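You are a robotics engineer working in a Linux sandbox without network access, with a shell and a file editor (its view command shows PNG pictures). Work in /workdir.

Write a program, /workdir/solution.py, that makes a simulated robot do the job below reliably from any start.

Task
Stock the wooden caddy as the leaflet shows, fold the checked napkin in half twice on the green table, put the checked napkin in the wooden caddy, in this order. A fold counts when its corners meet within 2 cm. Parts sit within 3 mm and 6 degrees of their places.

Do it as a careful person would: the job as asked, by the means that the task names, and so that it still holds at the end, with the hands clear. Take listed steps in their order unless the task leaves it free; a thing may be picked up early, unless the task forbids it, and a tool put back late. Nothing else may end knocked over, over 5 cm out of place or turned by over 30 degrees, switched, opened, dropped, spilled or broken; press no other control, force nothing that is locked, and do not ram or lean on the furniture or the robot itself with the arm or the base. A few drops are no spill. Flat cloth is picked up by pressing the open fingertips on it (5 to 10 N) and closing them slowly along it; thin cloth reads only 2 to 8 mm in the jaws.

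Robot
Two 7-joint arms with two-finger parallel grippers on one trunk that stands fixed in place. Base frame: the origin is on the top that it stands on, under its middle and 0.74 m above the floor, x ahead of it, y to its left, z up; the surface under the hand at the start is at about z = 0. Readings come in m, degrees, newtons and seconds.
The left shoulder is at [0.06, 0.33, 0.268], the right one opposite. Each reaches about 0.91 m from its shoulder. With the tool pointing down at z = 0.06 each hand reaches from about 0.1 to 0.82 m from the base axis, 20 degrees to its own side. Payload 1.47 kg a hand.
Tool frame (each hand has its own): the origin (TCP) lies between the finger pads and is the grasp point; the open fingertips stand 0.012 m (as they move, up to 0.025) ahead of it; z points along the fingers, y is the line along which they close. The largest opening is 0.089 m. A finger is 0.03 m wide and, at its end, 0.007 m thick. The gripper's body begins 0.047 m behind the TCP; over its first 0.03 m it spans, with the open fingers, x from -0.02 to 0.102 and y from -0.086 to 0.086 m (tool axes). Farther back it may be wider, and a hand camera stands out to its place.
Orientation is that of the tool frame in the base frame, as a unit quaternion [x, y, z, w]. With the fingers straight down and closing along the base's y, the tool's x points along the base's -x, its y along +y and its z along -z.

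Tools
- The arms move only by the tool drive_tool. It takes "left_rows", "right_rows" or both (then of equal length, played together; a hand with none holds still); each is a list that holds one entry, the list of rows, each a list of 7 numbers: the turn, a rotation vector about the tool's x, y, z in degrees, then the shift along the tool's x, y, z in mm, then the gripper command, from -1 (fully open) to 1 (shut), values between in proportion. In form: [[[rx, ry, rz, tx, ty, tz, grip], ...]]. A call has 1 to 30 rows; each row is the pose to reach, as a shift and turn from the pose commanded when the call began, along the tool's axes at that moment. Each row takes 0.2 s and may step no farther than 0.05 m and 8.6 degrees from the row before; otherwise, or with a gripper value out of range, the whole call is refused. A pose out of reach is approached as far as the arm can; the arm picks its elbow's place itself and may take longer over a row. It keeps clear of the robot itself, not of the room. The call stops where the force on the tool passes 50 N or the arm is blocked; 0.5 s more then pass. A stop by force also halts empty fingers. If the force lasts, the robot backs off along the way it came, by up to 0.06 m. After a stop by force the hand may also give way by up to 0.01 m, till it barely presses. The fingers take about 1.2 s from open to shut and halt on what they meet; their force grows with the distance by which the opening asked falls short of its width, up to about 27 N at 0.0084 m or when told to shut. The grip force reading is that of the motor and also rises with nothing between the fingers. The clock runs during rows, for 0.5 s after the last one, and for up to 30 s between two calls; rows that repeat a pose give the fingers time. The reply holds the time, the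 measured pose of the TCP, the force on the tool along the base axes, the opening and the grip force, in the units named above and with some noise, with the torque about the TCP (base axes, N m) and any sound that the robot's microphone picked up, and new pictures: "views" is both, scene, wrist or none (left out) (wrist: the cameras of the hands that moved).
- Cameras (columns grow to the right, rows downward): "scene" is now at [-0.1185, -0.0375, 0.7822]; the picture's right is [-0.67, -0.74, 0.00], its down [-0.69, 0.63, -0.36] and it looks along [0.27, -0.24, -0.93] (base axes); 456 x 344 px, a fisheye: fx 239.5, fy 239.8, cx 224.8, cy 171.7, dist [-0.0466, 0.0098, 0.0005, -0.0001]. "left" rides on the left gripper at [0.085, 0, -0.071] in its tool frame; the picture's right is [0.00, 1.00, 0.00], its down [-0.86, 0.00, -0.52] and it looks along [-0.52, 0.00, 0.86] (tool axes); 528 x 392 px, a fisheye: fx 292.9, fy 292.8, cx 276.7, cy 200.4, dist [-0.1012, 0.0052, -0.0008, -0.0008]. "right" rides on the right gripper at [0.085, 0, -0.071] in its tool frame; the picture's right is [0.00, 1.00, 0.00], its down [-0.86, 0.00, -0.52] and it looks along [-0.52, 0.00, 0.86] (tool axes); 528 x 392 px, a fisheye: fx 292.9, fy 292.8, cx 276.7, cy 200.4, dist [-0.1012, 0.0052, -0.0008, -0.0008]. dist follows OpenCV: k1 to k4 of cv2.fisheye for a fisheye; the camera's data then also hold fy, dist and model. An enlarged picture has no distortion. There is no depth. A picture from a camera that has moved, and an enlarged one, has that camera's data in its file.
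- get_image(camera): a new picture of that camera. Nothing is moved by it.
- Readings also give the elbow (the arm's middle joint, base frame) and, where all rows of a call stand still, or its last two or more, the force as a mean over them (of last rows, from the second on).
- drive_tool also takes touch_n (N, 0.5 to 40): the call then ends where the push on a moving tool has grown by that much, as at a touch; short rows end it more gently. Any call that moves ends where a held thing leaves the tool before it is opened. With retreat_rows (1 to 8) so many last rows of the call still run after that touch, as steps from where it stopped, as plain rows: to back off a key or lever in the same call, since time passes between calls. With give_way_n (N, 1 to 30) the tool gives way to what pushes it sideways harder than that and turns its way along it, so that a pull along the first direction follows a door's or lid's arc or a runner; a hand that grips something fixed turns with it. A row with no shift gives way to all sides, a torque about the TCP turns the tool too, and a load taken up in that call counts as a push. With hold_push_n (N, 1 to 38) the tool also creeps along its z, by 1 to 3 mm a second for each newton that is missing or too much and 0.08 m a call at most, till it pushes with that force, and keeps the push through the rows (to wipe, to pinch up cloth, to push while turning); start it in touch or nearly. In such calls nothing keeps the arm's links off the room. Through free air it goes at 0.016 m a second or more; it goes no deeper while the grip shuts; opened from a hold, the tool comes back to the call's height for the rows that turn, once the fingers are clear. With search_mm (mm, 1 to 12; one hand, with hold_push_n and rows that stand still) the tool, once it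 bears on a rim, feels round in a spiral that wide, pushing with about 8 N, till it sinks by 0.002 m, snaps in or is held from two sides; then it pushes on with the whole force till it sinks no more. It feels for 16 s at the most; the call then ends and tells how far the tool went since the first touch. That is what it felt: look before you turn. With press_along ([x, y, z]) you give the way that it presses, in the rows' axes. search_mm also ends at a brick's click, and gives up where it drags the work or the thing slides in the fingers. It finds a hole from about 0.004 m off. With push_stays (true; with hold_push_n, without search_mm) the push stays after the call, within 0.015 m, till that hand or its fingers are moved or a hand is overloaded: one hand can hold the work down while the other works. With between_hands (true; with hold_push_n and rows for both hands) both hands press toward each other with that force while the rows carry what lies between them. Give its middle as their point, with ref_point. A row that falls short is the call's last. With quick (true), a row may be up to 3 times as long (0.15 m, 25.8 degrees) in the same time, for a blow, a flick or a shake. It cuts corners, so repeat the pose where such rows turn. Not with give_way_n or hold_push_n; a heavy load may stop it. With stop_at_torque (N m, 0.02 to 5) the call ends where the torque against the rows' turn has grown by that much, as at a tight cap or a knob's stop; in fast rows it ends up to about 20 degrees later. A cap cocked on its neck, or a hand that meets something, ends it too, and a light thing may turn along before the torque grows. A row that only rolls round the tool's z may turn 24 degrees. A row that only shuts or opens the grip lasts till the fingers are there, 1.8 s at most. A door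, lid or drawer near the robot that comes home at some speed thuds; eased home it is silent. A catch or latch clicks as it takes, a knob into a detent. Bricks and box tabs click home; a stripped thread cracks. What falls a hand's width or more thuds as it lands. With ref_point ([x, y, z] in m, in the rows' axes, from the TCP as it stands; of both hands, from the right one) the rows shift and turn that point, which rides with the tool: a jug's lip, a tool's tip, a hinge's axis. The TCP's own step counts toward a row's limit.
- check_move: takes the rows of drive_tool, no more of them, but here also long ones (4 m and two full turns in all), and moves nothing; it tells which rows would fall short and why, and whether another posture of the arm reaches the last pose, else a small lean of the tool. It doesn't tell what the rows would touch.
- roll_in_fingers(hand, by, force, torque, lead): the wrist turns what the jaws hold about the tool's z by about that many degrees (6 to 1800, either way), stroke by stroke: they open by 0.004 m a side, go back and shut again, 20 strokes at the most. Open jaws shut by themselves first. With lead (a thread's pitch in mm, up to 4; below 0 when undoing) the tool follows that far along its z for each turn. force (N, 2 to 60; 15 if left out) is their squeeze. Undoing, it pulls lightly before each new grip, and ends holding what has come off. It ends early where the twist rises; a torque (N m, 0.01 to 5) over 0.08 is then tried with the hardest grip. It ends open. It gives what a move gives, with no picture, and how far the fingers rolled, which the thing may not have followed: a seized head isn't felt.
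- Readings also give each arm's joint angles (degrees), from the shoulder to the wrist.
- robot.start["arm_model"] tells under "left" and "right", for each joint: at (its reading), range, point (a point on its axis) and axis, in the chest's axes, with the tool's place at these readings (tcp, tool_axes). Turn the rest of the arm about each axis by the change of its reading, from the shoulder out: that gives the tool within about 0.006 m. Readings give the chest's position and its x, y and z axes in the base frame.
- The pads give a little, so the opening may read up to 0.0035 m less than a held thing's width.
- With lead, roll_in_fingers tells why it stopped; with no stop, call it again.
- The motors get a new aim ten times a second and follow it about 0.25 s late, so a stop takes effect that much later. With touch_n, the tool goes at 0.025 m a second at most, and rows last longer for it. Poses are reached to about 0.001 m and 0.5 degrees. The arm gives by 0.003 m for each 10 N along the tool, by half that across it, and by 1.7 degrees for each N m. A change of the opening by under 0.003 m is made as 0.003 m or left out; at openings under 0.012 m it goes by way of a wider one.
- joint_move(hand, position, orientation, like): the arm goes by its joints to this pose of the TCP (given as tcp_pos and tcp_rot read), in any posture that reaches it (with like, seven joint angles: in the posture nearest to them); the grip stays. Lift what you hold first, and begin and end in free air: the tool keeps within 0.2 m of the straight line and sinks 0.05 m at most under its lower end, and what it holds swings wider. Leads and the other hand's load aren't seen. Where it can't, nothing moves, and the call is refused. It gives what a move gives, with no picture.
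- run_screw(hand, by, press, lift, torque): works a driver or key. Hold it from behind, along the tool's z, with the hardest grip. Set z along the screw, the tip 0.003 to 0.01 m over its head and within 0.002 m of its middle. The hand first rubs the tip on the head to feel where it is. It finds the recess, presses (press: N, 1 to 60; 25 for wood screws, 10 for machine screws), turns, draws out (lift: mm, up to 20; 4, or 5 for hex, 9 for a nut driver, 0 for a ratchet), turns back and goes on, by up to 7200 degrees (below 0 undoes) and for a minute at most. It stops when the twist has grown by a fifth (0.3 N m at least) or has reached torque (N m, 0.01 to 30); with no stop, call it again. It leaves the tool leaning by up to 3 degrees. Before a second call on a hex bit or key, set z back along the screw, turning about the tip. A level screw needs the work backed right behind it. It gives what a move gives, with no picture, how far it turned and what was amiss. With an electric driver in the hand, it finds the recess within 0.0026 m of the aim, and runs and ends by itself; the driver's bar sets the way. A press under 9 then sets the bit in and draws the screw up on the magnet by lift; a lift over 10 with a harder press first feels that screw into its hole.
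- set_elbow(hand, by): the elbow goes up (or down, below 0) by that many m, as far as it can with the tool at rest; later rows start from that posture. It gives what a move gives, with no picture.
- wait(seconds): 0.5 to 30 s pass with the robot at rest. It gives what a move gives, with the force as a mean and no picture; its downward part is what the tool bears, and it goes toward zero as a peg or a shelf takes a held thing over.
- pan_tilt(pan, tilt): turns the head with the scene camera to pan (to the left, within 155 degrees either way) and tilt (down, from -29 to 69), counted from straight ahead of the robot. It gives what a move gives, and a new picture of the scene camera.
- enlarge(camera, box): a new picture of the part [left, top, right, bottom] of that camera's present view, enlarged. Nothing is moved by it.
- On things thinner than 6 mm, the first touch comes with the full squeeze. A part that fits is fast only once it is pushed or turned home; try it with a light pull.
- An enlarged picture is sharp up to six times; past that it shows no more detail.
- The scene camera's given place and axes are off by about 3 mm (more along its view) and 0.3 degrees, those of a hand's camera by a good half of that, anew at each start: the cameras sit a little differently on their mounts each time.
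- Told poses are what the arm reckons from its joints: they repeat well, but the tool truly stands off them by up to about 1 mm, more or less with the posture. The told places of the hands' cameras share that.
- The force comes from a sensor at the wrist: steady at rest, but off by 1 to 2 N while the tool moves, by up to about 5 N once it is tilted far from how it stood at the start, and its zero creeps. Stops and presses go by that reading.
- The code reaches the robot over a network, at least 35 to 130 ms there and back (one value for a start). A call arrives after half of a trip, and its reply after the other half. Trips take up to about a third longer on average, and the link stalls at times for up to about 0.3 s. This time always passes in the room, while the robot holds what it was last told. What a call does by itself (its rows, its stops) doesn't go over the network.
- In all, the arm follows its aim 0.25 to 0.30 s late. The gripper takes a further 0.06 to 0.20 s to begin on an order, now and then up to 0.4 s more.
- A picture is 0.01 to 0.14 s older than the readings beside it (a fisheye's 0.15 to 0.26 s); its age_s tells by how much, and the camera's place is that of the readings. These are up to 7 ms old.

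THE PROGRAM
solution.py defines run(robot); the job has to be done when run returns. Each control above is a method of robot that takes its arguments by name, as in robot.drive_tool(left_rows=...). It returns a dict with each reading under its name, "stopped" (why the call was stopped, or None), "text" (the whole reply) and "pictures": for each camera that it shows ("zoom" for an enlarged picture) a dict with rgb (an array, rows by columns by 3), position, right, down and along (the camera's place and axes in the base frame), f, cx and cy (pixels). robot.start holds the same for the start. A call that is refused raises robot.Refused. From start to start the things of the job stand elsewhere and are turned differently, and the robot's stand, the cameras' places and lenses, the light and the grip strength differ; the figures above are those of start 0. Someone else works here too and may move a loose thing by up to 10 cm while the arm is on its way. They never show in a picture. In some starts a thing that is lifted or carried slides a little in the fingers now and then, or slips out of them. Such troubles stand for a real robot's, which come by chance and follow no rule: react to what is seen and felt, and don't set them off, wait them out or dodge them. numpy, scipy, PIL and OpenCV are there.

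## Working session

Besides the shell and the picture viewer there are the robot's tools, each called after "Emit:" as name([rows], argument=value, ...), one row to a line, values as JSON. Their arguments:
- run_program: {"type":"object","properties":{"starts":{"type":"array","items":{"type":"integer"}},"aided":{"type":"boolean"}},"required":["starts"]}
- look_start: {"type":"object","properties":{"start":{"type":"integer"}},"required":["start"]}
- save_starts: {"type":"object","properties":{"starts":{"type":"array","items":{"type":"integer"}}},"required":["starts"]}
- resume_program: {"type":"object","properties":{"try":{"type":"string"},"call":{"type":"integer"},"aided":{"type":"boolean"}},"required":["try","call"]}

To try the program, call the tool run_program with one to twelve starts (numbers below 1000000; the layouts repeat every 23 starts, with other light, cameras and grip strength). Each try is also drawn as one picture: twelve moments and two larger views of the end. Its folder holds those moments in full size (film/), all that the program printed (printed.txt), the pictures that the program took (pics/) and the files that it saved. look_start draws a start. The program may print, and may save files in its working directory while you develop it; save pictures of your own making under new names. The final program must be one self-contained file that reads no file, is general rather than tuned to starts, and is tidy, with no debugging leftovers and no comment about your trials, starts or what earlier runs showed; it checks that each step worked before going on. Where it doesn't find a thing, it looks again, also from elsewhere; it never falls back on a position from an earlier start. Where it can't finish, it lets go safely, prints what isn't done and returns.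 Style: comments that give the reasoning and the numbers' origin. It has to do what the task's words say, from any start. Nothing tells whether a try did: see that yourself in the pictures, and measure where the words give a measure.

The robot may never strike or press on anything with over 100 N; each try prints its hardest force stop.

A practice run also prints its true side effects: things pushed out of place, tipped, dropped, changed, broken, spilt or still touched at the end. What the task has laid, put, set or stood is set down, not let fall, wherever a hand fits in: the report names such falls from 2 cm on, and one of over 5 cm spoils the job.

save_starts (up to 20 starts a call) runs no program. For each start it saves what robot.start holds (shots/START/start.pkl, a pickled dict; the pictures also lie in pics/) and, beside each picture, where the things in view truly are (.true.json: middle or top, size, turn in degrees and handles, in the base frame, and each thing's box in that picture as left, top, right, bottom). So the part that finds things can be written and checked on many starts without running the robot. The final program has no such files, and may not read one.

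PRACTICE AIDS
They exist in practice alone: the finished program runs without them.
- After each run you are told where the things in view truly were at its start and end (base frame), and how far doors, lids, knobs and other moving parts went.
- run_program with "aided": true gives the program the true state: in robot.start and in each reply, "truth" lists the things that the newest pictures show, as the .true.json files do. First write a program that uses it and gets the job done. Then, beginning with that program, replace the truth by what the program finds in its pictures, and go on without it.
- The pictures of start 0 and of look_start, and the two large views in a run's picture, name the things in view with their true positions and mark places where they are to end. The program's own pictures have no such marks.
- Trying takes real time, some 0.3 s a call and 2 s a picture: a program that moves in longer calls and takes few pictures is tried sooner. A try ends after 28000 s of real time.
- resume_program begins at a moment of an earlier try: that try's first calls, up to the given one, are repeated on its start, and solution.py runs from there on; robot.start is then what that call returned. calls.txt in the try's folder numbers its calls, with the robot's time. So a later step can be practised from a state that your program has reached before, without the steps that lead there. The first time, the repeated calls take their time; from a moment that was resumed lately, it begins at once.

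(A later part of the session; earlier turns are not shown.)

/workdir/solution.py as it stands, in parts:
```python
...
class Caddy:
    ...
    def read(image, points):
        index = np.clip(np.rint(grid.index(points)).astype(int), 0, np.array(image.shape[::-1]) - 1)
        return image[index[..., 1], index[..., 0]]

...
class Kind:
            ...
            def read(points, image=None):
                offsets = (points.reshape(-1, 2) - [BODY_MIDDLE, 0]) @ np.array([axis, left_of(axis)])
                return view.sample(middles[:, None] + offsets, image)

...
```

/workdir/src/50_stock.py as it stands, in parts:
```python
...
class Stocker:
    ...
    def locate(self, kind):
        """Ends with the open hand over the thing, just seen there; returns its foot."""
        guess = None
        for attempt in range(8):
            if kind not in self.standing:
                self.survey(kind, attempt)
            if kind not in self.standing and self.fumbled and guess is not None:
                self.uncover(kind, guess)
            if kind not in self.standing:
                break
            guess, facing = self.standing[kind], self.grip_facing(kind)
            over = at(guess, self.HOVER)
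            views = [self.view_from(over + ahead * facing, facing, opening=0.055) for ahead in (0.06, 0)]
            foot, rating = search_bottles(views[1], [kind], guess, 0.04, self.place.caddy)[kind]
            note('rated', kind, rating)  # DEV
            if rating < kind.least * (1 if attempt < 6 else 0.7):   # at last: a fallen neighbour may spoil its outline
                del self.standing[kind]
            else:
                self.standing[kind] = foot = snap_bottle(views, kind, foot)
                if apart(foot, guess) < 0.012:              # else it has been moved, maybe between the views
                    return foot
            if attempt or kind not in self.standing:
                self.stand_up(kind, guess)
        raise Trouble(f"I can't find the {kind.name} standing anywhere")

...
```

View /workdir/runs/146_start229/film.png

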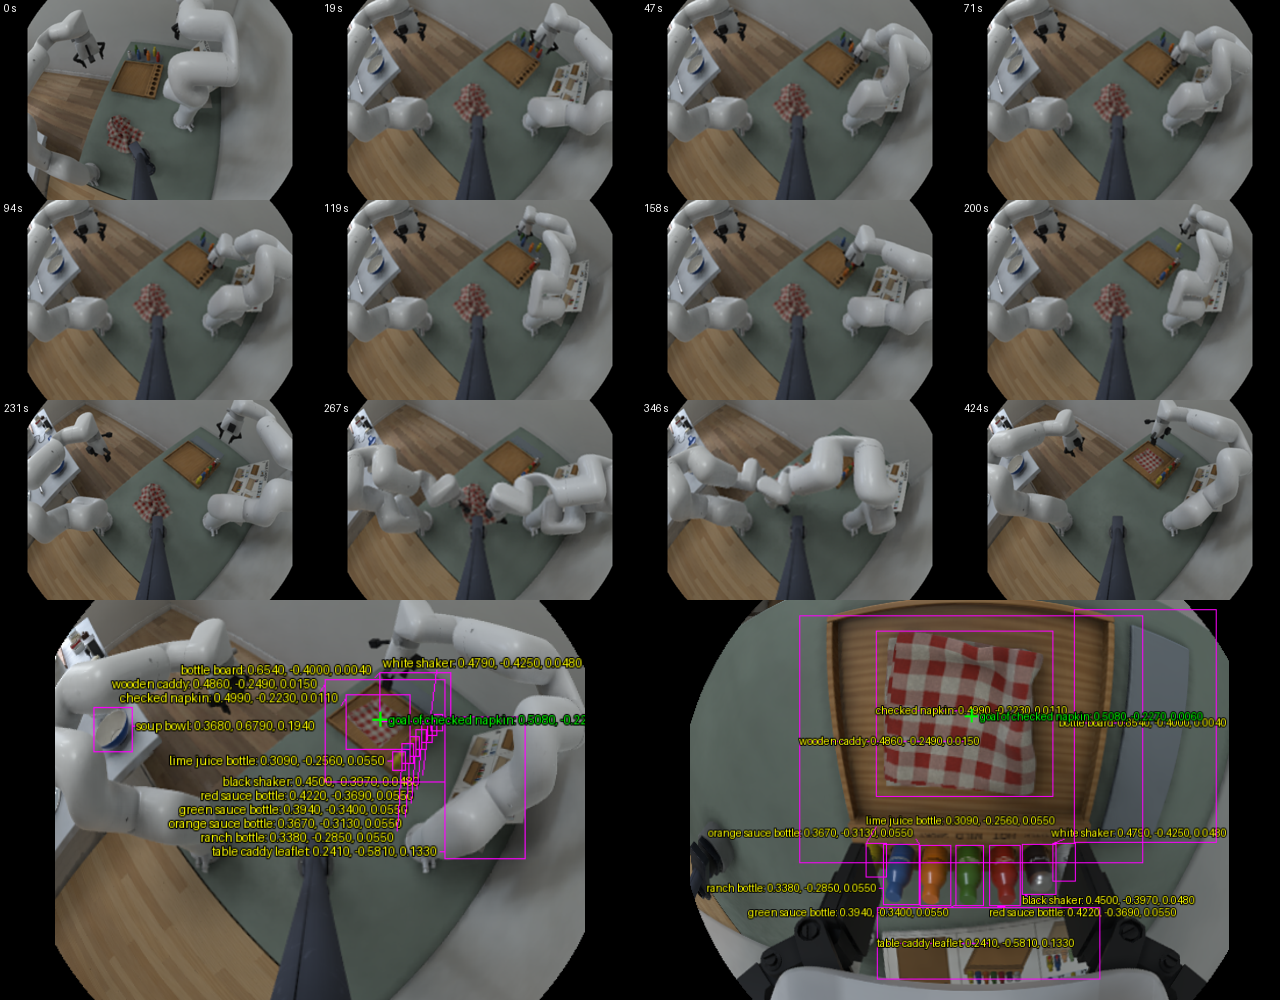

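```bash
cd /workdir && cat src/00_head.py src/20_view.py; sed -n 50,200p src/30_caddy.py; cat src/60_cloth.py src/70_hands.py | grep -v '# DEV$'
```

```text
"""Stocks the caddy, folds the napkin in half twice and lays it in the caddy's tray.

Everything is found in pictures, by laying its known shape on them: the caddy by its row of holes,
each bottle by its outline and colour, the napkin's corners by their pattern of checks.

The napkin starts in a heap. Two hands take the ends of one hem and let it hang flat. A fold is made by
trailing the lower half onto the table, measuring its corners, and bringing the held ones onto them.

Lengths are in metres, angles in degrees, forces in newtons; points are in the base frame.
"""


# ---------------------------------------------------------------------------
# Pictures
# ---------------------------------------------------------------------------
class View:
    """A picture with its camera's place and lens."""

    def __init__(self, picture):
        self.lens = picture
        self.eye = np.array(picture["position"], float)
        self.axes = np.array([picture[key] for key in ("right", "down", "along")], float)
        # Tone = (log red/green, log blue/green, log brightness). Light and colour cast only
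        # add to it, so tones are told as differences from the green table's.
        self.rgb = cv2.GaussianBlur(np.asarray(picture["rgb"], np.float32), (0, 0), 0.7)
        log = np.log(self.rgb + 4)
        self.tone = np.dstack([log[..., 0] - log[..., 1], log[..., 2] - log[..., 1], log.max(2)])
        # The table is the greenest of the dull surfaces and fills over a tenth of any picture.
        tones = cv2.resize(self.tone, None, fx=1 / 6, fy=1 / 6, interpolation=cv2.INTER_AREA).reshape(-1, 3)
        dull = tones[(np.abs(tones[:, :2]).max(1) < 0.3) & (tones[:, 2] > np.log(25))]
        if len(dull):
            self.tone -= np.median(dull[np.argsort(dull[:, 0] + 0.3 * dull[:, 1])[:len(tones) // 8]], 0)

    def pixels(self, points, mount=None):
        """Where points show; mount is a trial error of the camera (shift, turn) in its own axes."""
        seen = (np.asarray(points) - self.eye) @ self.axes.T
        if mount is not None:
            seen = Rot.from_rotvec(mount[3:]).inv().apply(seen - mount[:3])
        x, y, z = np.moveaxis(seen, -1, 0)
        lens = self.lens
        if lens.get("model") == "fisheye":
            radius = np.hypot(x, y) + 1e-9
            angle = np.arctan2(radius, z)
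            scale = angle * np.polyval([*lens["dist"][::-1], 1], angle ** 2) / radius
        else:
            scale = 1 / np.maximum(z, 1e-6)
        return np.stack([lens["cx"] + lens["f"] * x * scale, lens["cy"] + lens.get("fy", lens["f"]) * y * scale], -1)

    def remount(self, mount):
        self.eye = self.eye + mount[:3] @ self.axes
        self.axes = Rot.from_rotvec(mount[3:]).inv().as_matrix() @ self.axes
        return self

    def sample(self, points, image=None):
        """The tones (or that image's values) at those points, NaN outside the picture."""
        image = self.tone if image is None else image
        uv = self.pixels(points).astype(np.float32)
        flat = uv.reshape(-1, 2)
        padded = np.pad(flat, ((0, -len(flat) % 1024), (0, 0))).reshape(-1, 1024, 2)   # remap wants a short side
        values = cv2.remap(image, padded, None, cv2.INTER_LINEAR, borderValue=(np.nan,) * 4)
        return values.reshape(-1, *image.shape[2:])[:len(flat)].reshape(*uv.shape[:-1], *image.shape[2:])


class Grid:
    """Square cells on a level plane; columns run along `axis`, rows to its left."""

    def __init__(self, middle, half, cell, axis=(1.0, 0.0, 0.0)):
        self.cell, self.u = cell, np.array(axis, float)
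        self.v = left_of(self.u)
        columns, rows = (np.broadcast_to(half, 2) / cell).astype(int)
        self.origin = np.asarray(middle) - cell * (columns * self.u + rows * self.v)
        self.points = self.point(np.stack(np.meshgrid(np.arange(2 * columns + 1), np.arange(2 * rows + 1)), -1))

    def point(self, index):
        """Base-frame point of (column, row)."""
        return self.origin + self.cell * np.asarray(index) @ np.array([self.u, self.v])

    def index(self, point):
        return (np.asarray(point) - self.origin) @ np.array([self.u, self.v]).T / self.cell


def across(view, points, tangents):
    """Unit normals of an outline as the camera sees it: square to the line of sight and the outline."""
    return unit(np.cross(tangents, points - view.eye))


def edge_profiles(view, points, normals, reach, contrast):
    """How strong an edge lies at each offset along the normals; `contrast` rates a step in tone.

    The step is taken over 3 pixels, about the blur of these cameras."""
    half = 1.5 * np.linalg.norm(points.mean(0) - view.eye) / view.lens["f"]
    offsets = np.arange(-reach, reach + 1e-9, half / 4)
    line = points[:, None] + offsets[:, None] * normals[:, None]
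    inner, outer = (view.sample(line + side * half * normals[:, None]) for side in (-1, 1))
    return offsets, np.nan_to_num(contrast(outer - inner))


def best_shift(outlines, shifts):
    """Of the trial shifts, the one that lays the outlines (profiles, normals) on the most edges; and its score."""
    scores = np.mean([np.mean([np.interp(shifts @ normal, offsets, row, 0, 0) for normal, row in zip(normals, rows)], 0)
                      for (offsets, rows), normals in outlines], 0)
    return shifts[np.argmax(scores)], scores.max()


def lattice(*steps):
    """All sums of one vector from each of the lists."""
    total = np.zeros((1, 3))
    for vectors in steps:
        total = (total[:, None] + np.asarray(vectors)).reshape(-1, 3)
    return total


def span(axis, reach, count):
    return np.linspace(-reach, reach, count)[:, None] * np.asarray(axis, float)


def level_shifts(reach, count):
    return lattice(span([1, 0, 0], reach, count), span([0, 1, 0], reach, count))
    def mean(image, inner, outer):
        kernel = ((radius >= inner) & (radius < outer)).astype(np.float32)
        return cv2.filter2D(image, -1, kernel / kernel.sum())

    dark = np.clip((mean(light, 0.017, 0.022) - mean(light, 0, 0.014)) * mean(wood, 0.017, 0.022), 0, 0.5)
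    dark = dark + 1e-3 * cv2.GaussianBlur(dark, (0, 0), 3)          # no ties on the clipped tops
    peaks = np.argwhere((dark == cv2.dilate(dark, np.ones((9, 9)))) & (dark > 0.12))[:, ::-1]

    def read(image, points):
        index = np.clip(np.rint(grid.index(points)).astype(int), 0, np.array(image.shape[::-1]) - 1)
        return image[index[..., 1], index[..., 0]]

    def woody(caddy):
        return read(wood, caddy.tray + lattice(span(caddy.along, 0.12, 9), span(caddy.front, 0.1, 7))).mean()

    best, found = 0.1, None
    turns = range(0, 360) if roughly is None else heading(roughly) + np.array(sorted(range(-60, 61), key=abs))
    for peak in grid.point(peaks):
        for along in map(way, turns):
            caddy = Caddy(peak + ((HOLES - 1) / 2 - first) * PITCH * along, along)
            darkness = read(dark, caddy.hole(np.arange(first, HOLES)[:, None]))
            # The weakest hole counts most: a row taken one hole off has one on bare wood.
            score = min(darkness.min() * 2, darkness.mean())
            # The row looks the same from either end; the tray's side is the one with more wood.
            if score > best and woody(caddy) > max(0.3, woody(Caddy(caddy.middle, -along))):
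                best, found = score, caddy
    return found


def measure_holes(view, caddy, first=0):
    """Centres {number: point} of the empty holes that show clearly within half a pitch of where they should be."""
    radial = np.array([way(angle) for angle in np.arange(0, 360, 7.5)])

    def snap(centres, reach):
        outlines = []
        for centre in centres:
            rim = centre + HOLE_RADIUS * radial
            normals = across(view, rim, -left_of(radial))
            outlines.append((edge_profiles(view, rim, normals, 1.5 * reach, lambda step: np.tanh(step[..., 2] / 0.6)),
                             normals))
        return best_shift(outlines, level_shifts(reach, 39))

    # Only steep views count: a slanting one turns an error in height into a level one.
    steep = [n for n in range(first, HOLES) if unit(view.eye - caddy.hole(n))[2] > 0.75]
    common = snap([caddy.hole(n) for n in steep], 0.019)[0] if steep else 0
    centres = {}
    for number in steep:
        centre = caddy.hole(number) + common
        shift, strength = snap([centre], 0.003)
        if strength > 0.35 and not np.isnan(view.sample(centre + shift + 1.2 * HOLE_RADIUS * radial)).any():
            centres[number] = centre + shift
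    return centres


def fit_mount(sightings, caddy):
    """The hand camera's error on its mount, from the holes seen with the hand facing opposite ways.

    sightings: (view, centres). The error turns with the hand and the caddy doesn't, which parts them."""
    def misfit(guess):
        mount, trial = guess[:6], Caddy(caddy.middle + [*guess[6:8], 0], way(heading(caddy.along) + guess[8]))
        pixels = [view.pixels([trial.hole(n) for n in centres], mount) - view.pixels(list(centres.values()))
                  for view, centres in sightings]
        # Weights: 0.3 px for a hole; the data sheet's 2 mm and 0.2 degrees for the mount.
        return np.r_[np.concatenate(pixels).ravel() / 0.3, mount[:3] / 0.002, mount[3:] / np.radians(0.2)]

    return least_squares(misfit, np.zeros(9), x_scale=[0.001] * 8 + [0.1]).x[:6]


# ---------------------------------------------------------------------------
# The napkin in pictures
# ---------------------------------------------------------------------------
NAPKIN, CHECK = 0.33, 0.0165           # its side and that of one check, measured on it
STRIPES, PLAIN = [(0, 0), (0, 1), (1, 0), (1, 1)], [(2, 2)]


def shades(view):
    """The picture as 0 for the ground and 2, 3, 4 for white, pink and red checks.

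    Redness tells them apart in any shade; wood is as red as pink but yellower."""
    redness, blueness = view.tone[..., 0], view.tone[..., 1]
    cloth = np.clip((blueness + 0.12 * redness + 0.09) / 0.04, 0, 1)
    return (np.interp(redness, [0.06, 0.21, 0.4, 0.72], [0, 2, 3, 4]) * cloth).astype(np.float32)


def largest_outline(grid, mask):
    """Outline of the mask's largest patch, as points; none if it is empty."""
    outlines = cv2.findContours(mask.astype(np.uint8), cv2.RETR_EXTERNAL, cv2.CHAIN_APPROX_NONE)[0]
    return grid.point(max(outlines, key=cv2.contourArea)[:, 0]) if outlines else np.zeros((0, 3))


def napkin_outline(view, grid):
    """The napkin's outline, or None. Even in a heap it is over 0.1 m across, and part of it is red."""
    shade = np.nan_to_num(view.sample(grid.points, shades(view)))
    near_red = cv2.dilate((shade > 3.5).astype(np.uint8), np.ones((int(4 * CHECK / grid.cell),) * 2))
    mask = cv2.medianBlur((shade > 1).astype(np.uint8), 5) & near_red
    outline = largest_outline(grid, mask)
    return outline if len(outline) and cv2.contourArea(outline[:, :2].astype(np.float32)) > 0.01 else None


class Patch:
    """The smallest rectangle round an outline; its `size` counts along `roughly` first, then across."""

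    def __init__(self, outline, roughly):
        points = outline[:, :2].astype(np.float32)
        self.along = way(heading(roughly) + (cv2.minAreaRect(points)[2] - heading(roughly) + 45) % 90 - 45)
        axes = np.array([self.along, left_of(self.along)])
        low, high = (outline @ axes.T).min(0), (outline @ axes.T).max(0)
        self.outline, self.middle, self.size = outline, (low + high) / 2 @ axes, high - low
        self.filled = cv2.contourArea(points) / self.size.prod()

    def reach(self, point, toward, band=0.02):
        """How far the outline lies from a point in that direction, as the mean over a band."""
        offsets = self.outline - point
        far = offsets[np.abs(offsets @ left_of(toward)) < band] @ toward
        return np.median(far[far > far.mean()]) if len(far) > 10 else np.nan


def table_edge(view, napkin):
    """A point on the table's edge beyond the napkin, and the way out there."""
    grid = Grid(at(napkin), 0.5, 0.004)
    tones = view.sample(grid.points)
    green = (np.abs(np.nan_to_num(tones[..., :2], nan=1)).max(-1) < 0.07).astype(np.uint8)
    outline = largest_outline(grid, cv2.medianBlur(green, 7))
    best, edge = 40, None                                   # at least 40 cells of straight edge
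    for out in map(way, heading(napkin) + np.arange(-80, 80, 0.5)):
        far = outline @ out
        points = outline[far > far.max() - 0.008]
        # The picture's own border is no edge: there has to be floor in sight beyond it.
        points = points[view.sample(points + 0.04 * out)[:, 2] > -1.5]
        if len(points) > best:
            best, edge = len(points), points
    if edge is None:
        return None
    out = left_of(np.linalg.svd(edge - edge.mean(0), full_matrices=False)[2][0])
    return edge.mean(0), out * np.sign(out @ edge.mean(0))


class Corner:
    """A corner of the napkin: the cloth lies between the hems `first` and `second`, which is to its left.

    stripes tells for each hem whether a red stripe runs along it. With an even number of
    checks a side, opposite hems differ in that."""

    def __init__(self, point, first, stripes, misfit):
        self.point, self.first, self.second = point, first, left_of(first)
        self.stripes, self.misfit = stripes, misfit

    def inside(self, by):
        return self.point + by * (self.first + self.second)


def search_corners(view, around, reach, turns, checks, cell, stripes=STRIPES, rim=0.009):
    """Lays the pattern of a flat corner, so many checks long and with a rim of ground, on the picture.

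    Returns the places where it fits best, the best first. With stripes=PLAIN only the outline counts."""
    ceiling = 2 if stripes == PLAIN else 4
    shade = np.minimum(shades(view), ceiling)
    margin = int(rim / cell)
    ticks = cell * np.arange(-margin, int(checks * CHECK / cell))
    x, y = np.meshgrid(ticks, ticks)
    patterns = [cv2.blur(np.where((x < 0) | (y < 0), 0, 2 + (y // CHECK + first) % 2 + (x // CHECK + second) % 2)
                         .clip(0, ceiling).astype(np.float32), (3, 3)) for first, second in stripes]
    found = []
    for first in map(way, turns):
        grid = Grid(around + ticks.mean() * (first + left_of(first)), reach + np.ptp(ticks) / 2 + cell, cell, first)
        image = np.nan_to_num(view.sample(grid.points, shade), nan=2)
        for kind, pattern in zip(stripes, patterns):
            misfit = cv2.matchTemplate(image, pattern, cv2.TM_SQDIFF) / pattern.size
            lowest = (misfit == cv2.erode(misfit, np.ones((15, 15)))) & (misfit <= max(0.5, misfit.min()))
            found += [Corner(grid.point([column + margin - 0.5, row + margin - 0.5]), first, kind, misfit[row, column])
                      for row, column in np.argwhere(lowest)]
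    corners = []
    for corner in sorted(found, key=lambda each: each.misfit):
        if all(apart(corner.point, other.point) > 0.03 for other in corners):
            corners.append(corner)
    return corners


def measure_corner(view, point, first, reach, checks=3, turn=24, **options):
    """The corner near that point and direction: first roughly, then finely."""
    turns = heading(first) + np.arange(-turn, turn + 1, 4)
    rough = search_corners(view, point, reach, turns, checks, 0.0015, **options)[0]
    options["stripes"] = [rough.stripes]
    turns = heading(rough.first) + np.arange(-3, 4)
    return search_corners(view, rough.point, 0.003, turns, checks, 0.0006, **options)[0]


def corner_between(view, point, hems, reach, checks=3, turn=12, **options):
    """Like measure_corner, for two hems in any order, each as (direction, whether it is red or None)."""
    (first, first_red), (_, second_red) = hems if left_of(hems[0][0]) @ hems[1][0] > 0 else hems[::-1]
    stripes = PLAIN if first_red is None else [(first_red, second_red)]
    return measure_corner(view, at(point, 0.003), first, reach, checks, turn, stripes=stripes, **options)


def cloth_share(view, points):
    """The share of the points that show cloth."""
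    return np.mean(view.sample(points, shades(view)) > 1)


def find_tray(view, caddy):
    """The caddy as its wooden outline shows it near its last place, or None. The holes are full by then."""
    grid = Grid(at(caddy.tray, BLOCK_TOP), 0.3, 0.002)
    wood = cv2.medianBlur((np.nan_to_num(woodness(view.sample(grid.points))) > 0.4).astype(np.uint8), 5)
    count, labels = cv2.connectedComponents(wood)
    near = np.linalg.norm(grid.points - grid.points.mean((0, 1)), axis=-1) < 0.1       # the floor is wooden too
    outline = largest_outline(grid, labels == 1 + np.argmax(np.bincount(labels[near], minlength=count + 1)[1:]))
    if len(outline) < 100:
        return None
    patch = Patch(outline, caddy.along)
    if abs(patch.size[0] - TRAY_SIZE[0] - 2 * WALL) > 0.025:
        return None
    front = -left_of(patch.along)
    return Caddy(patch.middle + (patch.size[1] / 2 - WALL - TRAY_SIZE[1] / 2 - TRAY_FROM_ROW) * front, patch.along)


class ClothHands:
    """The ways in which the hands take hold of cloth, carry it and let it go."""

    BITE = 0.04            # cloth gathered in a pinch; much less springs out from between the pads
    PLEAT_LOSS = 0.008     # of the bite, what doesn't come to lie beyond the fingertips when it is let out
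    NARROW = 0.013         # the fingers make smaller openings only by way of wider ones
    ONE_LAYER = 0.0028     # a pleat of one layer reads 1.6 to 2.5 mm in the jaws, an empty grip 0

    def __init__(self, place):
        self.place, self.rig = place, place.rig
        self.grips = {}                                     # hand: (fingertips from the carried point, orientation)

    def tips(self, routes, **options):
        """Takes the fingertips through lists of (point, orientation)."""
        stopped = self.rig.move({hand: [by_tip(*pose) for pose in route] for hand, route in routes.items()}, **options)
        if stopped or any(np.linalg.norm(self.rig.tip(hand) - route[-1][0]) > 0.015 for hand, route in routes.items()):
            raise Trouble(stopped or "a hand doesn't reach its place")

    def look_at(self, hand, spot, facing, height=0.07):
        """A view from nearly straight above the spot, with the fingers out of the way."""
        self.tips({hand: [(at(spot, height) + 0.01 * facing, down(facing))]}, rest=2, opening=0.08)
        return self.place.look(hand)

    def holds(self, hand):
        return 0.0009 < self.rig.width(hand) < 0.02

    def pinch(self, hems, bite=BITE, layers=1, push=8):
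        """Gathers all the layers at {hand: (point of a hem, facing, way out there)} and lifts them off the table.

        The outer finger starts on the bare table and sweeps the cloth against the inner one, which
        stands higher by the cloth's thickness. If either bears no load, a layer slips under it;
        so the hand leans till the push acts midway between them. Hands close in the given order."""
        rig, wide = self.rig, bite + 0.006
        rise = dict.fromkeys(hems, 0.0009 + 0.0004 * layers)

        def rot(hand, opening):
            _, facing, out = hems[hand]
            return lean(down(facing), out, min(12, np.degrees(rise[hand] / (opening + 0.009))))

        self.tips({hand: [(at(point + (wide / 2 - bite) * out, z), rot(hand, wide)) for z in (0.06, 0.025, 0.009)]
                   for hand, (point, _, out) in hems.items()}, opening=wide, rest=2)
        free = {hand: (rig.force(hand), rig.torque(hand)) for hand in hems}
        for count in (8, 4, 4, 4, 4, 4):
            rig.play({hand: [(*by_tip(rig.tip(hand), rot(hand, wide)), wide)] * count for hand in hems},
                     hold_push_n=push)
            even = True
            for hand, (_, _, out) in hems.items():
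                force, torque = rig.force(hand) - free[hand][0], rig.torque(hand) - free[hand][1]
                outward = -(torque @ left_of(out) + TIP * force @ out) / max(force[2], 4)
                if abs(outward) > 0.2 * wide:
                    rise[hand] -= 0.03 * outward            # 1 mm of rise shifts the push by about 30 mm
                    even = False
            if even:
                break
        paths, waiting = {}, 0
        for hand, (_, _, out) in hems.items():
            tip, give = rig.tip(hand), rig.rot(hand) * rot(hand, wide).inv()
            rows = [(*by_tip(tip - (wide - opening) / 2 * out, give * rot(hand, opening)), opening)
                    for opening in np.linspace(wide, self.NARROW, int(wide / 0.0045))]
            paths[hand] = rows[:1] * waiting + rows[1:] + [(*rows[-1][:2], 0)] * 2
            waiting = len(paths[hand]) + 1
        rig.play(paths, hold_push_n=push)
        self.tips({hand: [(at(rig.tip(hand), 0.01), down(facing))] for hand, (_, facing, _) in hems.items()})

    def rub(self, hand, spot, facing, by):
        """Drags the cloth by that much under the fingertips, which press with 3 N."""
        rig = self.rig
        self.tips({hand: [(at(spot, z), down(facing)) for z in (0.05, 0.02, 0.008)]}, opening=self.NARROW)
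        rig.stay(hand, 7, hold_push_n=3)
        rig.shift([hand], by, step=0.008, hold_push_n=3)
        rig.shift([hand], 0.05 * UP)

    def carry(self, route, turn=Rot.identity(), step=0.025, **options):
        """Takes the grips, as one body, through a list of points; a list of turns goes with it row by row."""
        turns = [turn] * len(route) if isinstance(turn, Rot) else turn
        self.tips({hand: [(point + each.apply(offset), each * rot) for point, each in zip(route, turns)]
                   for hand, (offset, rot) in self.grips.items()}, step=step, **options)
        if not all(map(self.holds, self.grips)):
            raise Trouble("the napkin has slipped out of the fingers")

    def let_out(self, hands, lead, bite=BITE):
        """Opens with the inner fingers standing still, which lets the pleats out the way they came."""
        rig, wide = self.rig, bite + 0.01
        rig.play({hand: [(rig.pos(hand) + opening / 2 * lead, rig.rot(hand), opening)
                         for opening in [*np.linspace(self.NARROW, wide, 5), wide, wide]] for hand in hands})
        self.grips = {hand: grip for hand, grip in self.grips.items() if hand not in hands}
        self.rig.shift(hands, 0.06 * UP)
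```

```bash
cd /workdir && grep -v '# DEV$' src/80_fold.py
```

```text
class Folder(ClothHands):
    """Spreads the napkin, folds it twice and lays it in the caddy's tray.

    It works in a lane beside the caddy that runs `out` to the table's edge; `side` is to the left of that."""

    LET_OUT = ClothHands.BITE - ClothHands.PLEAT_LOSS
    DROP = NAPKIN - LET_OUT                 # how far the napkin hangs from the fingertips
    HANDS_APART = 0.131                     # back to back, their wrists may touch from 0.127 m on
    INSET = 0.025                           # of a pinch from the corner; from nearer, the corner curls when let go
    STRIP_INSET = 0.022                     # at the strip's open side; a corner that the pads cover slides up them

    def __init__(self, place):
        super().__init__(place)
        self.near, self.far = HANDS[::-1] if place.caddy.middle[1] < 0 else HANDS       # to the caddy
        edge, self.out = self.find_edge()
        self.side = left_of(self.out)
        self.lead = SIDE[self.near] * self.side                                         # toward the caddy
        # The lane's middle at the edge. Hanging cloth billows, so it keeps 27 mm from the caddy's wall.
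        self.brink = (edge @ self.out) * self.out + (
            place.caddy.tray @ self.lead - TRAY_SIZE[0] / 2 - WALL - 0.027 - NAPKIN / 2) * self.lead
        self.way_back = None                                # the points through which to lay what hangs back down

    def find_napkin(self):
        """The napkin's outline, and the head's view that shows it."""
        self.place.park()
        for pose in self.place.HEAD_POSES:
            view = self.place.look_with_head(*pose)
            outline = napkin_outline(view, Grid([0.35, 0, 0.005], (0.55, 0.8), 0.003))
            if outline is not None:
                return outline, view
        raise Trouble("I can't find the napkin")

    def find_edge(self):
        """A point on the table's edge beyond the napkin, and the way out there."""
        outline, whole = self.find_napkin()
        for view in chain([whole], (self.place.look_with_head(*pose) for pose in self.place.HEAD_POSES)):
            edge = table_edge(view, outline.mean(0))
            if edge:
                return edge
        raise Trouble("I can't see the table's edge")

    def survey(self, around, z=0.004):
        """The rectangle round the folded napkin, from the near hand right above it."""
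        for _ in range(4):
            view = self.look_at(self.near, around, -self.out, 0.17)
            outline = napkin_outline(view, Grid(at(around, z), 0.3, 0.001))
            if outline is None:
                around = self.find_napkin()[0].mean(0)
                continue
            patch = Patch(outline, self.lead)
            if apart(patch.middle, around) < 0.025:         # else the picture may cut it off
                return patch
            around = patch.middle
        raise Trouble("I can't see the whole napkin from above")

    def find_corners(self):
        """The flat corners that the head sees, the plainest first."""
        outline, whole = self.find_napkin()
        pixels = whole.pixels(outline)
        box = np.clip([pixels.min(0) - 20, pixels.max(0) + 20], 0, whole.tone.shape[1::-1]).astype(int)
        view = View(self.rig.call("enlarge", camera="scene", box=box.ravel().tolist())["pictures"]["zoom"])
        return search_corners(view, at(outline.min(0) + outline.max(0), 0.004) / 2, 0.7 * np.ptp(outline, axis=0).max(),
                              range(0, 360, 6), 2, 0.002)

    @staticmethod
    def hems(hand, corner):
        """Directions from a corner that the hand is to take: along the hem to be held, and along the side."""
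        return (corner.first, corner.second)[::SIDE[hand]]

    def facing(self, hand, corner):
        """Along the held hem, from the right hand to the left."""
        return -SIDE[hand] * self.hems(hand, corner)[0]

    def choose_pair(self, corners):
        """Two corners {hand: corner} at the ends of one hem, which the stripes tell, with room for both hands."""
        def suits(hand, corner):
            return abs(self.rig.wrist_angle(hand, corner.point, self.facing(hand, corner))) < 165

        pairs = [(left.misfit + right.misfit, left, right) for left in corners for right in corners
                 if left.stripes == (right.stripes[1], 1 - right.stripes[0]) and left.point[1] - right.point[1] > 0.18
                 and suits("left", left) and suits("right", right)]
        return dict(zip(HANDS, min(pairs, key=lambda pair: pair[0])[1:])) if pairs else None

    def approach(self, hand, corner):
        """Comes from in front with the elbow turned outward: folded up tight, it would stick out behind."""
        ahead = unit(at(corner.point - SHOULDER[hand] + [0.2, 0, 0]))
        with suppress(Trouble):                             # close to the other hand, only straight moves are allowed
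            self.rig.swing(hand, at(corner.point + 0.1 * ahead, 0.17), self.facing(hand, corner),
                           30 * (hand == self.near))

    def inspect(self, hand, corner):
        """The corner as measured from close by, and whether its pattern shows it flat as far in as the fingers go."""
        view = self.look_at(hand, corner.inside(CHECK), self.facing(hand, corner))
        corner = measure_corner(view, corner.point, corner.first, 0.02, 2, stripes=[corner.stripes])
        wider = measure_corner(view, corner.point, corner.first, 0.003, 4, 4, stripes=[corner.stripes])
        if corner.misfit > 0.8:
            raise Trouble("the napkin's corner isn't where I saw it")
        return (wider, True) if wider.misfit < 0.5 else (corner, False)

    def smooth(self, hand, corner, spot, by):
        """Drags the cloth at a spot near the corner, unless the hand would have no room where the corner goes."""
        keep_off = [(SHOULDER[hand], 0.19), (MAST, 0.12)] + [(self.place.caddy.hole(n), 0.11) for n in range(HOLES)]
        if any(apart(corner.point + by, point) < room for point, room in keep_off):
            return False
        self.rub(hand, spot, self.facing(hand, corner), by)
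        corner.point = corner.point + by
        return True

    def draw_out(self, hand, corner):
        """Draws the corner away from the rest, a bite's length at a time, till no pleat crosses it."""
        for drags_left in (2, 1, 0):
            corner, flat = self.inspect(hand, corner)
            if flat or not drags_left or not self.smooth(hand, corner, corner.inside(CHECK),
                                                         -self.BITE * self.hems(hand, corner)[1]):
                return corner, flat

    def snagged(self, hand, corner):
        """Whether the cloth stands up behind the inner finger; it should slope down from the pinch and hide the table.

        Only the right hand's camera stands outside the side hem, where that shows."""
        along, inward = self.hems(hand, corner)
        behind = lattice([self.rig.tip(hand) - self.INSET * along + 0.022 * inward],
                         span(along, 0.003, 3), span(inward, 0.012, 25))
        return hand == "right" and cloth_share(self.place.look(hand), behind) < 0.4

    def take_corner(self, hand, corner, spread):
        """Drawing out raises a ridge toward the corner, which can snag; spreading the side hem smooths it."""
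        for tries_left in (2, 1, 0):
            if spread:
                along, inward = self.hems(hand, corner)
                self.smooth(hand, corner, corner.point + 0.012 * along + 0.065 * inward, -0.012 * along)
            corner, _ = self.inspect(hand, corner)
            along, inward = self.hems(hand, corner)
            self.pinch({hand: (corner.point + self.INSET * along, self.facing(hand, corner), -inward)})
            self.rig.shift([hand], 0.012 * UP, rest=1)
            doubled = self.rig.width(hand) > self.ONE_LAYER
            spread = self.holds(hand) and tries_left and self.snagged(hand, corner)
            if self.holds(hand) and not doubled and not spread:
                return
            self.let_out([hand], -inward)
            if doubled:
                corner, spread = self.draw_out(hand, corner)
        raise Trouble("I can't pinch a single corner of the napkin")

    def stretch(self):
        """Draws the held hem taut, to about 1 N; returns its length between the hands."""
        rig = self.rig

        def pull():
            return (rig.force("right") - rig.force("left")) @ self.side / 2

        slack = pull()
        while pull() - slack < 0.75 and apart(rig.pos("left"), rig.pos("right")) < NAPKIN + 0.01:
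            rig.move({hand: [(rig.pos(hand) + 0.004 * SIDE[hand] * self.side, rig.rot(hand))] for hand in HANDS})
        width = apart(rig.pos("left"), rig.pos("right")) - 0.002 * (pull() - slack)   # the arms give 2 mm a newton
        self.grips = {hand: (SIDE[hand] * width / 2 * self.side, down(self.side)) for hand in HANDS}
        return width

    def hang_up(self, width):
        """Lifts the held corners and brings them over the lane, that far apart."""
        rig, routes = self.rig, {}
        self.grips = {hand: (SIDE[hand] * width / 2 * self.side, down(self.side)) for hand in HANDS}
        # Heaped near the edge and with its hem drawn out, it can be taken up again.
        self.way_back = self.lane([(-0.06, self.DROP + 0.03), (-0.06, self.DROP - 0.08), (0, 0.15), (-0.06, 0.08),
                                   (-0.11, 0.035), (-0.17, 0.03)])
        for hand in HANDS:
            tip, turn = rig.tip(hand), heading(rig.facing(hand))
            goal = self.brink - 0.075 * self.out + self.grips[hand][0]
            routes[hand] = [(at(tip + part * (goal - tip), z),
                             down(way(turn + min(1, 1.6 * part) * wrap(heading(self.side) - turn))))
                            for part, z in ((0.15, 0.12), (0.35, 0.25), (1, 0.36))]
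        self.tips(routes, step=0.03)

    def lane(self, way_points):
        """Points over the lane's middle, from (distance beyond the table's edge, height)."""
        return [at(self.brink + far * self.out, z) for far, z in way_points]

    def take_hem(self):
        """Ends with the napkin hanging from a taut hem."""
        corners = self.choose_pair(self.find_corners())
        if not corners:
            raise Trouble("I can't see two corners of one hem")
        flat = {}
        for hand in (self.near, self.far):
            self.approach(hand, corners[hand])
            corners[hand], flat[hand] = self.draw_out(hand, corners[hand])
        for hand in (self.far, self.near):
            self.take_corner(hand, corners[hand], spread=flat[hand])
        self.red_hem = corners["left"].stripes[0]
        self.red_side = {"left": corners["left"].stripes[1], "right": corners["right"].stripes[0]}
        self.hang_up(0.24)
        if abs(self.stretch() - (NAPKIN - 2 * self.INSET + 0.006)) > 0.015:      # stretched by 6 mm
            raise Trouble("the hands don't hold the two ends of one hem")

    def lay_half(self):
        """Lays the hanging napkin's lower half on the table; returns its corners, seen to lie flat."""
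        drop = self.DROP
        # Hung beyond the table's edge and drawn in over it, the cloth is brushed free of folds.
        comb = [(0.025, drop + 0.045), (0.025, drop - 0.065), (-0.045, drop - 0.08), (-0.175, 0.145), (-0.285, 0.10)]
        for brushing in (comb, []):
            self.carry(self.lane(brushing + [(-0.27, 0.25), (-0.28, drop + 0.03)]), rest=5)
            # Set down at a shallow angle, its hem trails rather than tucks under. It is drawn on till
            # the spine lies just inside the edge; then the hands come back to look.
            self.carry(self.lane([(-0.26, drop + 0.005), (-0.15, drop - 0.035), (-0.04, 0.17), (0.065, 0.10),
                                  (-0.02, 0.125)]), rest=2)
            free, flat = {}, True
            for hand in HANDS:
                due = self.brink - 0.19 * self.out + SIDE[hand] * NAPKIN / 2 * self.side
                free[hand] = corner_between(self.place.look(hand), due, [(-SIDE[hand] * self.side, 1 - self.red_hem),
                                                                         (self.out, self.red_side[hand])], 0.03)
                flat &= free[hand].misfit < 0.65 and abs((free[hand].point - due) @ self.out) < 0.014
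            if flat:
                return {hand: at(corner.point) for hand, corner in free.items()}
            self.carry(self.lane([(-0.08, 0.22), (-0.12, drop + 0.045)]))
        raise Trouble("the napkin doesn't hang flat from the fingers")

    def bring_over(self, point, ahead, turn):
        """Ends a fold. Let go from 3 cm, the pleat opens in the air; from lower it jams, standing on its edge."""
        self.carry([at(point - short * ahead, z) for short, z in ((0.07, 0.09), (0.025, 0.045), (0, 0.03))],
                   turn, 0.02, rest=1)
        self.let_out(HANDS, ahead)

    def fold_once(self):
        """Brings the held hem over onto the free one; returns the middle of the strip."""
        self.take_hem()
        free = self.lay_half()
        hem = free["left"] - free["right"]
        turn = Rot.from_euler("z", heading(hem) - heading(self.side), degrees=True)
        middle, out = free["right"] + hem / 2, turn.apply(self.out)
        # Set back by 5 mm at the end to be pinched next, the top layer leaves the lower one to the outer fingers.
        self.bring_over(middle + self.LET_OUT * out + 0.005 * self.lead, -out, turn)
        return middle + NAPKIN / 4 * out

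    def end_corners(self, guesses, inward, back, reach):
        """The outline's corners at an end of the strip, which points `back`."""
        corners = {}
        for hand, guess in guesses.items():
            corner = corner_between(self.place.look(hand), guess, [(inward[hand], None), (-back, None)], reach, 2)
            if corner.misfit > 0.55:                        # a straight edge would give 0.67
                raise Trouble("the end of the strip isn't where it should be")
            corners[hand] = at(corner.point)
        return corners

    def take_end(self, ends, inward, back):
        """Both hands pinch both layers at the strip's end; returns where its corners were."""
        rig, near, far = self.rig, self.near, self.far
        for _ in range(3):
            self.tips({hand: [(at(ends[hand] - 0.02 * back + 0.01 * inward[hand], 0.07), down(inward[hand]))]
                       for hand in HANDS}, rest=2, opening=0.08)
            ends = self.end_corners(ends, inward, back, 0.02)
            # A rounded end of the spine makes the strip seem narrower than it is.
            ends[far] = ends[far] + max(0, NAPKIN / 2 - 0.005 - (ends[far] - ends[near]) @ inward[near]) * inward[near]
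            spare = (ends[far] - ends[near]) @ inward[near] - self.HANDS_APART
            # The spine is clamped first. Else the lower layer slides sideways round it instead of rising.
            insets = {far: min(CHECK, spare - self.STRIP_INSET), near: self.STRIP_INSET}
            self.pinch({hand: (ends[hand] + inset * inward[hand], inward[hand], back)
                        for hand, inset in insets.items()}, layers=2)
            rig.shift(HANDS, 0.02 * UP, rest=1)
            # A layer that has stayed on the table sticks out beyond the outer finger.
            beyond = at(ends[near] - 0.012 * back + 0.015 * inward[near], 0.002) + level_shifts(0.004, 5)
            left_over = cloth_share(self.place.look(near), beyond)
            # Two pleats read 3 to 6 mm. From 8 mm on the cloth is wedged crosswise, and a layer will drop out.
            if left_over < 0.15 and self.ONE_LAYER < rig.width(near) < 0.008 and self.holds(far):
                return ends
            self.let_out(HANDS, back)
        raise Trouble("I can't pinch both layers at the end of the strip")

    def lay_end(self, ends, inward, back):
        """Hangs the strip up and trails its lower half onto the table, the other way up.

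        Returns the corners of that end, and by how much its lower layer sticks out at the open side."""
        rig, near, drop, out = self.rig, self.near, self.DROP, inward[self.near]
        middle = at(rig.tip("left") + rig.tip("right")) / 2
        self.grips = {hand: (at(rig.tip(hand) - middle), down(inward[hand])) for hand in HANDS}
        due = {hand: ends[hand] - 0.118 * back for hand in HANDS}       # that far the way below drags it

        def along(way_points):
            return [at(middle - ahead * back, z) for ahead, z in way_points]

        self.way_back = along([(0.345, drop + 0.045), (0.335, drop), (0.24, drop - 0.04), (0.14, 0.16), (0.06, 0.07),
                               (0.02, 0.03)])
        self.carry(along([(0.015, 0.05), (0.04, 0.2)]))
        # The layers settle a little better each time that they hang.
        for allowed in (0.006, 0.008, 0.01, 0.012, 0.014):
            self.carry(along([(0, drop + 0.03)]), rest=5)
            self.carry(along([(0.02, drop + 0.005), (0.14, drop - 0.035), (0.25, 0.17), (0.345, 0.10), (0.26, 0.125)]),
                       rest=2)
            free = self.end_corners(due, inward, back, 0.035)
            view = self.place.look(near)
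            # Only its pattern shows the top layer's corner, which lies somewhere inside the outline's.
            top = corner_between(view, free[near] + 0.01 * (out - back),
                                 [(-back, 1 - self.red_hem), (out, self.red_side[near])], 0.014, 4, 8, rim=0)
            free[near] = at(top.point)
            beside = lattice([top.point - 0.03 * back - 0.02 * out], span(back, 0.01, 5), span(out, 0.02, 81))
            stray = 0.04 * cloth_share(view, beside)
            if stray < allowed and top.misfit < 0.55 and max(apart(free[hand], due[hand]) for hand in HANDS) < 0.03:
                return free, stray
            self.carry(along([(0.2, 0.2), (0.1, drop + 0.03)]))
            rig.raise_elbows()
        raise Trouble("the strip doesn't lie flat")

    def survey_strip(self, around):
        """Clears the hands from the first fold and measures it."""
        rig, near, far = self.rig, self.near, self.far
        raised = {hand: (at(rig.tip(hand), max(0.14, rig.tip(hand)[2])), rig.rot(hand)) for hand in HANDS}
        self.tips({far: [raised[far], (at(around + 0.26 * self.out - 0.06 * self.lead, 0.17), down(-self.lead))],
                   near: [raised[near], (at(around, 0.17), down(-self.out))]})
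        rig.swing(far, at(around + 0.24 * self.out - 0.1 * self.lead, 0.2), -self.out)
        return self.survey(around)

    def fold_again(self, strip):
        """Like the first fold, from the strip's far end; returns the middle of the packet."""
        rig, near, far = self.rig, self.near, self.far
        back = -strip.along
        out = left_of(back) * np.sign(left_of(back) @ self.out)
        inward = {near: out, far: -out}                     # back to back, the hands' bodies have room
        ends = {hand: strip.middle + NAPKIN / 2 * back - strip.size[1] / 2 * inward[hand] for hand in HANDS}
        rig.swing(near, at(ends[near] - 0.08 * back + 0.02 * out, 0.2), out, 30)
        ends = self.take_end(ends, inward, back)
        free, stray = self.lay_end(ends, inward, back)
        turn = Rot.from_euler("z", heading(free[far] - free[near]) - heading(ends[far] - ends[near]), degrees=True)
        ahead, out = turn.apply(back), turn.apply(out)
        # The held corners land 17 mm beside the fingertips and 39 mm ahead; they go midway between the two below.
        tip = free[near] + (0.017 - stray / 2) * out - 0.039 * ahead
        self.bring_over(tip - turn.apply(self.grips[near][0]), ahead, turn)
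        self.tips({far: [(at(rig.tip(far) + 0.15 * out, 0.17), down(-out))]})
        around = (free[near] + free[far]) / 2 - NAPKIN / 4 * ahead
        rig.go(near, at(rig.pos(near), 0.22))
        rig.swing(near, at(around, 0.2), -self.out)
        return around

    def put_down(self):
        """Trails what hangs from the hands back onto the lane, the way up that it was, and lets go."""
        rig = self.rig
        if len(self.grips) == 2:
            for point in [at((rig.tip("left") + rig.tip("right")) / 2, self.DROP + 0.045)] + self.way_back:
                with suppress(Trouble):                     # whatever goes wrong, the way leads on down to the table
                    rig.raise_elbows()
                    self.carry([point])
            self.let_out(HANDS, unit(at(self.way_back[-1] - self.way_back[0])))
        self.grips = {}
        rig.play({hand: [(rig.pos(hand), rig.rot(hand), 0.05)] * 4 for hand in HANDS})
        self.place.park()

    def open_out(self, around):
        """Undoes the first fold. Fingers that both stand on the strip gather its top layer alone."""
        rig, out = self.rig, self.out
        rig.swing(self.near, at(around, 0.22), -out)
        strip = self.survey(around)
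        for hand in (self.near, self.far):
            along = -SIDE[hand] * self.side
            corner = strip.outline[np.argmin(strip.outline @ (0.5 * along + out))]
            rig.swing(hand, at(corner + 0.1 * out, 0.19), self.side, 30 * (hand == self.near))
            for depth in (0.03, 0.02, 0.04):
                view = self.look_at(hand, corner + CHECK * (along + out), self.side)
                corner = corner_between(view, corner, [(along, None), (out, None)], 0.02, 2).point
                self.pinch({hand: (corner + 0.03 * along + depth * out, self.side, -out)})
                if self.holds(hand) and rig.width(hand) < self.ONE_LAYER:
                    break
                rig.shift([hand], 0.02 * UP)
                self.let_out([hand], -out)
            else:
                raise Trouble("I can't open the napkin out again")
        self.hang_up(0.24)
        self.stretch()
        self.put_down()

    def fold(self):
        """Folds twice, going back a step where one goes wrong; returns the middle of the packet."""
        middle, askew = None, False
        for attempts_left in reversed(range(5)):
            try:
                if askew:
                    self.open_out(middle)
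                    middle, askew = None, False
                if middle is None:
                    middle = self.fold_once()
                strip = self.survey_strip(middle)
                # Layers that miss each other by 2 cm make the outline that much longer, or half as much wider.
                # The spine's loop stands up at the ends, which adds 1 cm to the length in the picture.
                askew = np.any(np.abs(strip.size - [NAPKIN + 0.01, NAPKIN / 2]) > [0.02, 0.01]) or strip.filled < 0.87
                if askew:
                    raise Trouble("the corners of the first fold don't meet")
                return self.fold_again(strip)
            except Trouble as trouble:
                if not attempts_left:
                    raise
                self.put_down()

    def look_at_tray(self):
        """A view of the caddy from above, which also tells where it stands now."""
        place = self.place
        for aside in (0, 0.08, -0.08):
            view = self.look_at(self.near, place.caddy.tray + aside * place.caddy.along, -self.out, 0.2)
            caddy = find_tray(view, place.caddy)
            if caddy:
                place.caddy = caddy
                return view
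        raise Trouble("I can't see the caddy's tray")

    def take_packet(self, around):
        """Pinches its crease, which encloses all its layers; returns the way out there, and the bite."""
        hand = self.near
        # Toward the closed side, the spine keeps the sheets from sliding on each other.
        # Under 55 mm of bite the inner layers stay out of the pleat; from 70 mm on it wedges and rumples.
        for aside, bite in ((0.03, 0.062), (0.04, 0.07), (0.045, 0.07), (0.035, 0.07)):
            packet = self.survey(around, 0.006)
            if packet.size.max() > NAPKIN / 2 + 0.035:
                raise Trouble("the napkin has come unfolded")
            around, lead = packet.middle, packet.along
            facing = left_of(lead) * -np.sign(left_of(lead) @ self.out)
            spot = around - aside * facing
            self.pinch({hand: (spot + packet.reach(spot, lead) * lead, facing, lead)}, bite, 4)
            if self.rig.width(hand) > self.ONE_LAYER:
                # Trailed, it swings a third of the way into line behind the pinch.
                self.grips = {hand: (-2 / 3 * aside * facing, down(facing))}
                return lead, bite
            self.rig.shift([hand], 0.02 * UP)
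            self.let_out([hand], lead, bite)
        raise Trouble("I can't pinch all the layers of the folded napkin")

    def stow(self, around):
        """Trails the packet over the caddy's wall into the tray."""
        place, hand = self.place, self.near
        self.look_at_tray()
        lead, bite = self.take_packet(around)
        self.rig.shift([hand], 0.01 * lead + 0.04 * UP, step=0.025)
        # The pleat, let out, brings the packet's middle onto the tray's.
        into = place.caddy.along * np.sign(place.caddy.along @ lead)
        end = place.caddy.tray + (NAPKIN / 4 - bite + self.PLEAT_LOSS) * into
        turn = Rot.from_euler("z", heading(into) - heading(lead), degrees=True)
        over_wall = (0.235, 0.075), (0.145, 0.075), (0.06, 0.05), (0, 0.02)
        self.carry([at(end - short * into, z) for short, z in over_wall], turn, 0.02, rest=2)
        self.let_out([hand], into, bite)
        view, caddy = self.look_at_tray(), place.caddy
        outline = napkin_outline(view, Grid(at(caddy.tray, 0.012), 0.25, 0.001))
        if outline is None or np.any(np.abs((outline - caddy.tray) @ np.array([caddy.along, caddy.front]).T)
                                     > np.array(TRAY_SIZE) / 2 + WALL):
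            raise Trouble("the napkin doesn't lie within the tray")
        if Patch(outline, into).size.max() > NAPKIN / 2 + 0.035:
            raise Trouble("the napkin has come unfolded")
```

```bash
cd /workdir && grep -n "trouble" src/80_fold.py; python3 -m pyflakes solution.py 2>&1 | head; python3 - <<'E'
p='src/50_stock.py'; s=open(p).read()
s=s.replace("""            if rating < kind.least * (1 if attempt < 6 else 0.7):   # at last: a fallen neighbour may spoil its outline
""","""            # A fallen neighbour spoils its outline; so if the looks keep leading here, a poorer rating will do.
            if rating < kind.least * (1 if attempt < 6 else 0.7):
""")
open(p,'w').write(s)
E
./mkp.sh e34 "dict(first=0,last=7)"
```

```text
403:            except Trouble as trouble:
404:                note('AFRESH', trouble)  # DEV
python3.13: No module named pyflakes
```

Emit:
resume_program(try="144_start227", call=26)

```text
start 227: the program ran to its end; ended at 299 s after 197 calls; force stops 0; side effects: none; picture: runs/147_start227/film.png
truly, at the start (base frame, m): white shaker middle [0.717, -0.297, 0.048], turned 135.0 degrees; black shaker middle [0.674, -0.419, 0.048], turned 135.0 degrees; red sauce bottle middle [0.552, -0.462, 0.055], turned 135.0 degrees; green sauce bottle middle [0.729, -0.364, 0.055], turned 135.0 degrees; orange sauce bottle middle [0.607, -0.407, 0.055], turned 135.0 degrees; ranch bottle middle [0.662, -0.352, 0.055], turned 135.0 degrees; lime juice bottle middle [0.619, -0.474, 0.055], turned 135.0 degrees; checked napkin middle [0.194, 0.027, 0.014], its own corners [[0.247, 0.031, 0.001], [0.231, -0.055, 0.004], [0.12, -0.092, 0.001], [0.168, 0.155, 0.001]], 35% lying open; green table top [0.214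, -0.26, 0.0], turned 135.0 degrees; wooden caddy top [0.508, -0.227, 0.006], turned 135.0 degrees; table caddy leaflet middle [0.298, -0.626, 0.133], turned 128.0 degrees; wooden caddy middle [0.486, -0.249, 0.015], turned 135.0 degrees
truly, at the end (base frame, m): white shaker middle [0.674, -0.29, 0.015], turned -45.0 degrees; black shaker middle [0.674, -0.419, 0.048], turned 135.0 degrees; red sauce bottle middle [0.552, -0.462, 0.055], turned 135.0 degrees; green sauce bottle middle [0.729, -0.364, 0.055], turned 135.0 degrees; orange sauce bottle middle [0.607, -0.407, 0.055], turned 135.0 degrees; ranch bottle middle [0.644, -0.415, 0.023], turned 159.0 degrees; lime juice bottle middle [0.619, -0.474, 0.055], turned 135.0 degrees; checked napkin middle [0.194, 0.027, 0.014], its own corners [[0.247, 0.031, 0.001], [0.231, -0.055, 0.004], [0.12, -0.092, 0.001], [0.168, 0.155, 0.001]], 35% lying open; green table top [0.214, -0.26, 0.0], turned 135.0 degrees; wooden caddy top [0.508, -0.227, 0.006], turned 135.0 degrees; bottle board middle [0.654, -0.399, 0.004], turned 135.0 degrees; wooden caddy middle [0.486, -0.249, 0.015], turned 135.0 degrees; soup bowl middle [0.368, 0.679, 0.194], turned -135.0 degrees
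Rsalt0.20 
 L salt 0.88 -679,278 -138  
 L salt 0.86 -677,278 -138  STOP stopped in row 4 (right hand): the held thing left the tool; the comma ends 0.0521 
 L salt 0.88 -680,276 -132  Rranc0.29 
 L ranc 0.69 -742,172 -110  
 L ranc 0.68 -743,173 -112  Rpepp0.19 Rpepp0.20 
 L pepp 0.45 -740,94 66  Rpepp0.11 Rpepp0.10 Rpepp0.10 Rpepp0.11 Rpepp0.10 Rpepp0.10 TROUBLE I can't find the pepper standing anywhere elb-250@129 real 236
```

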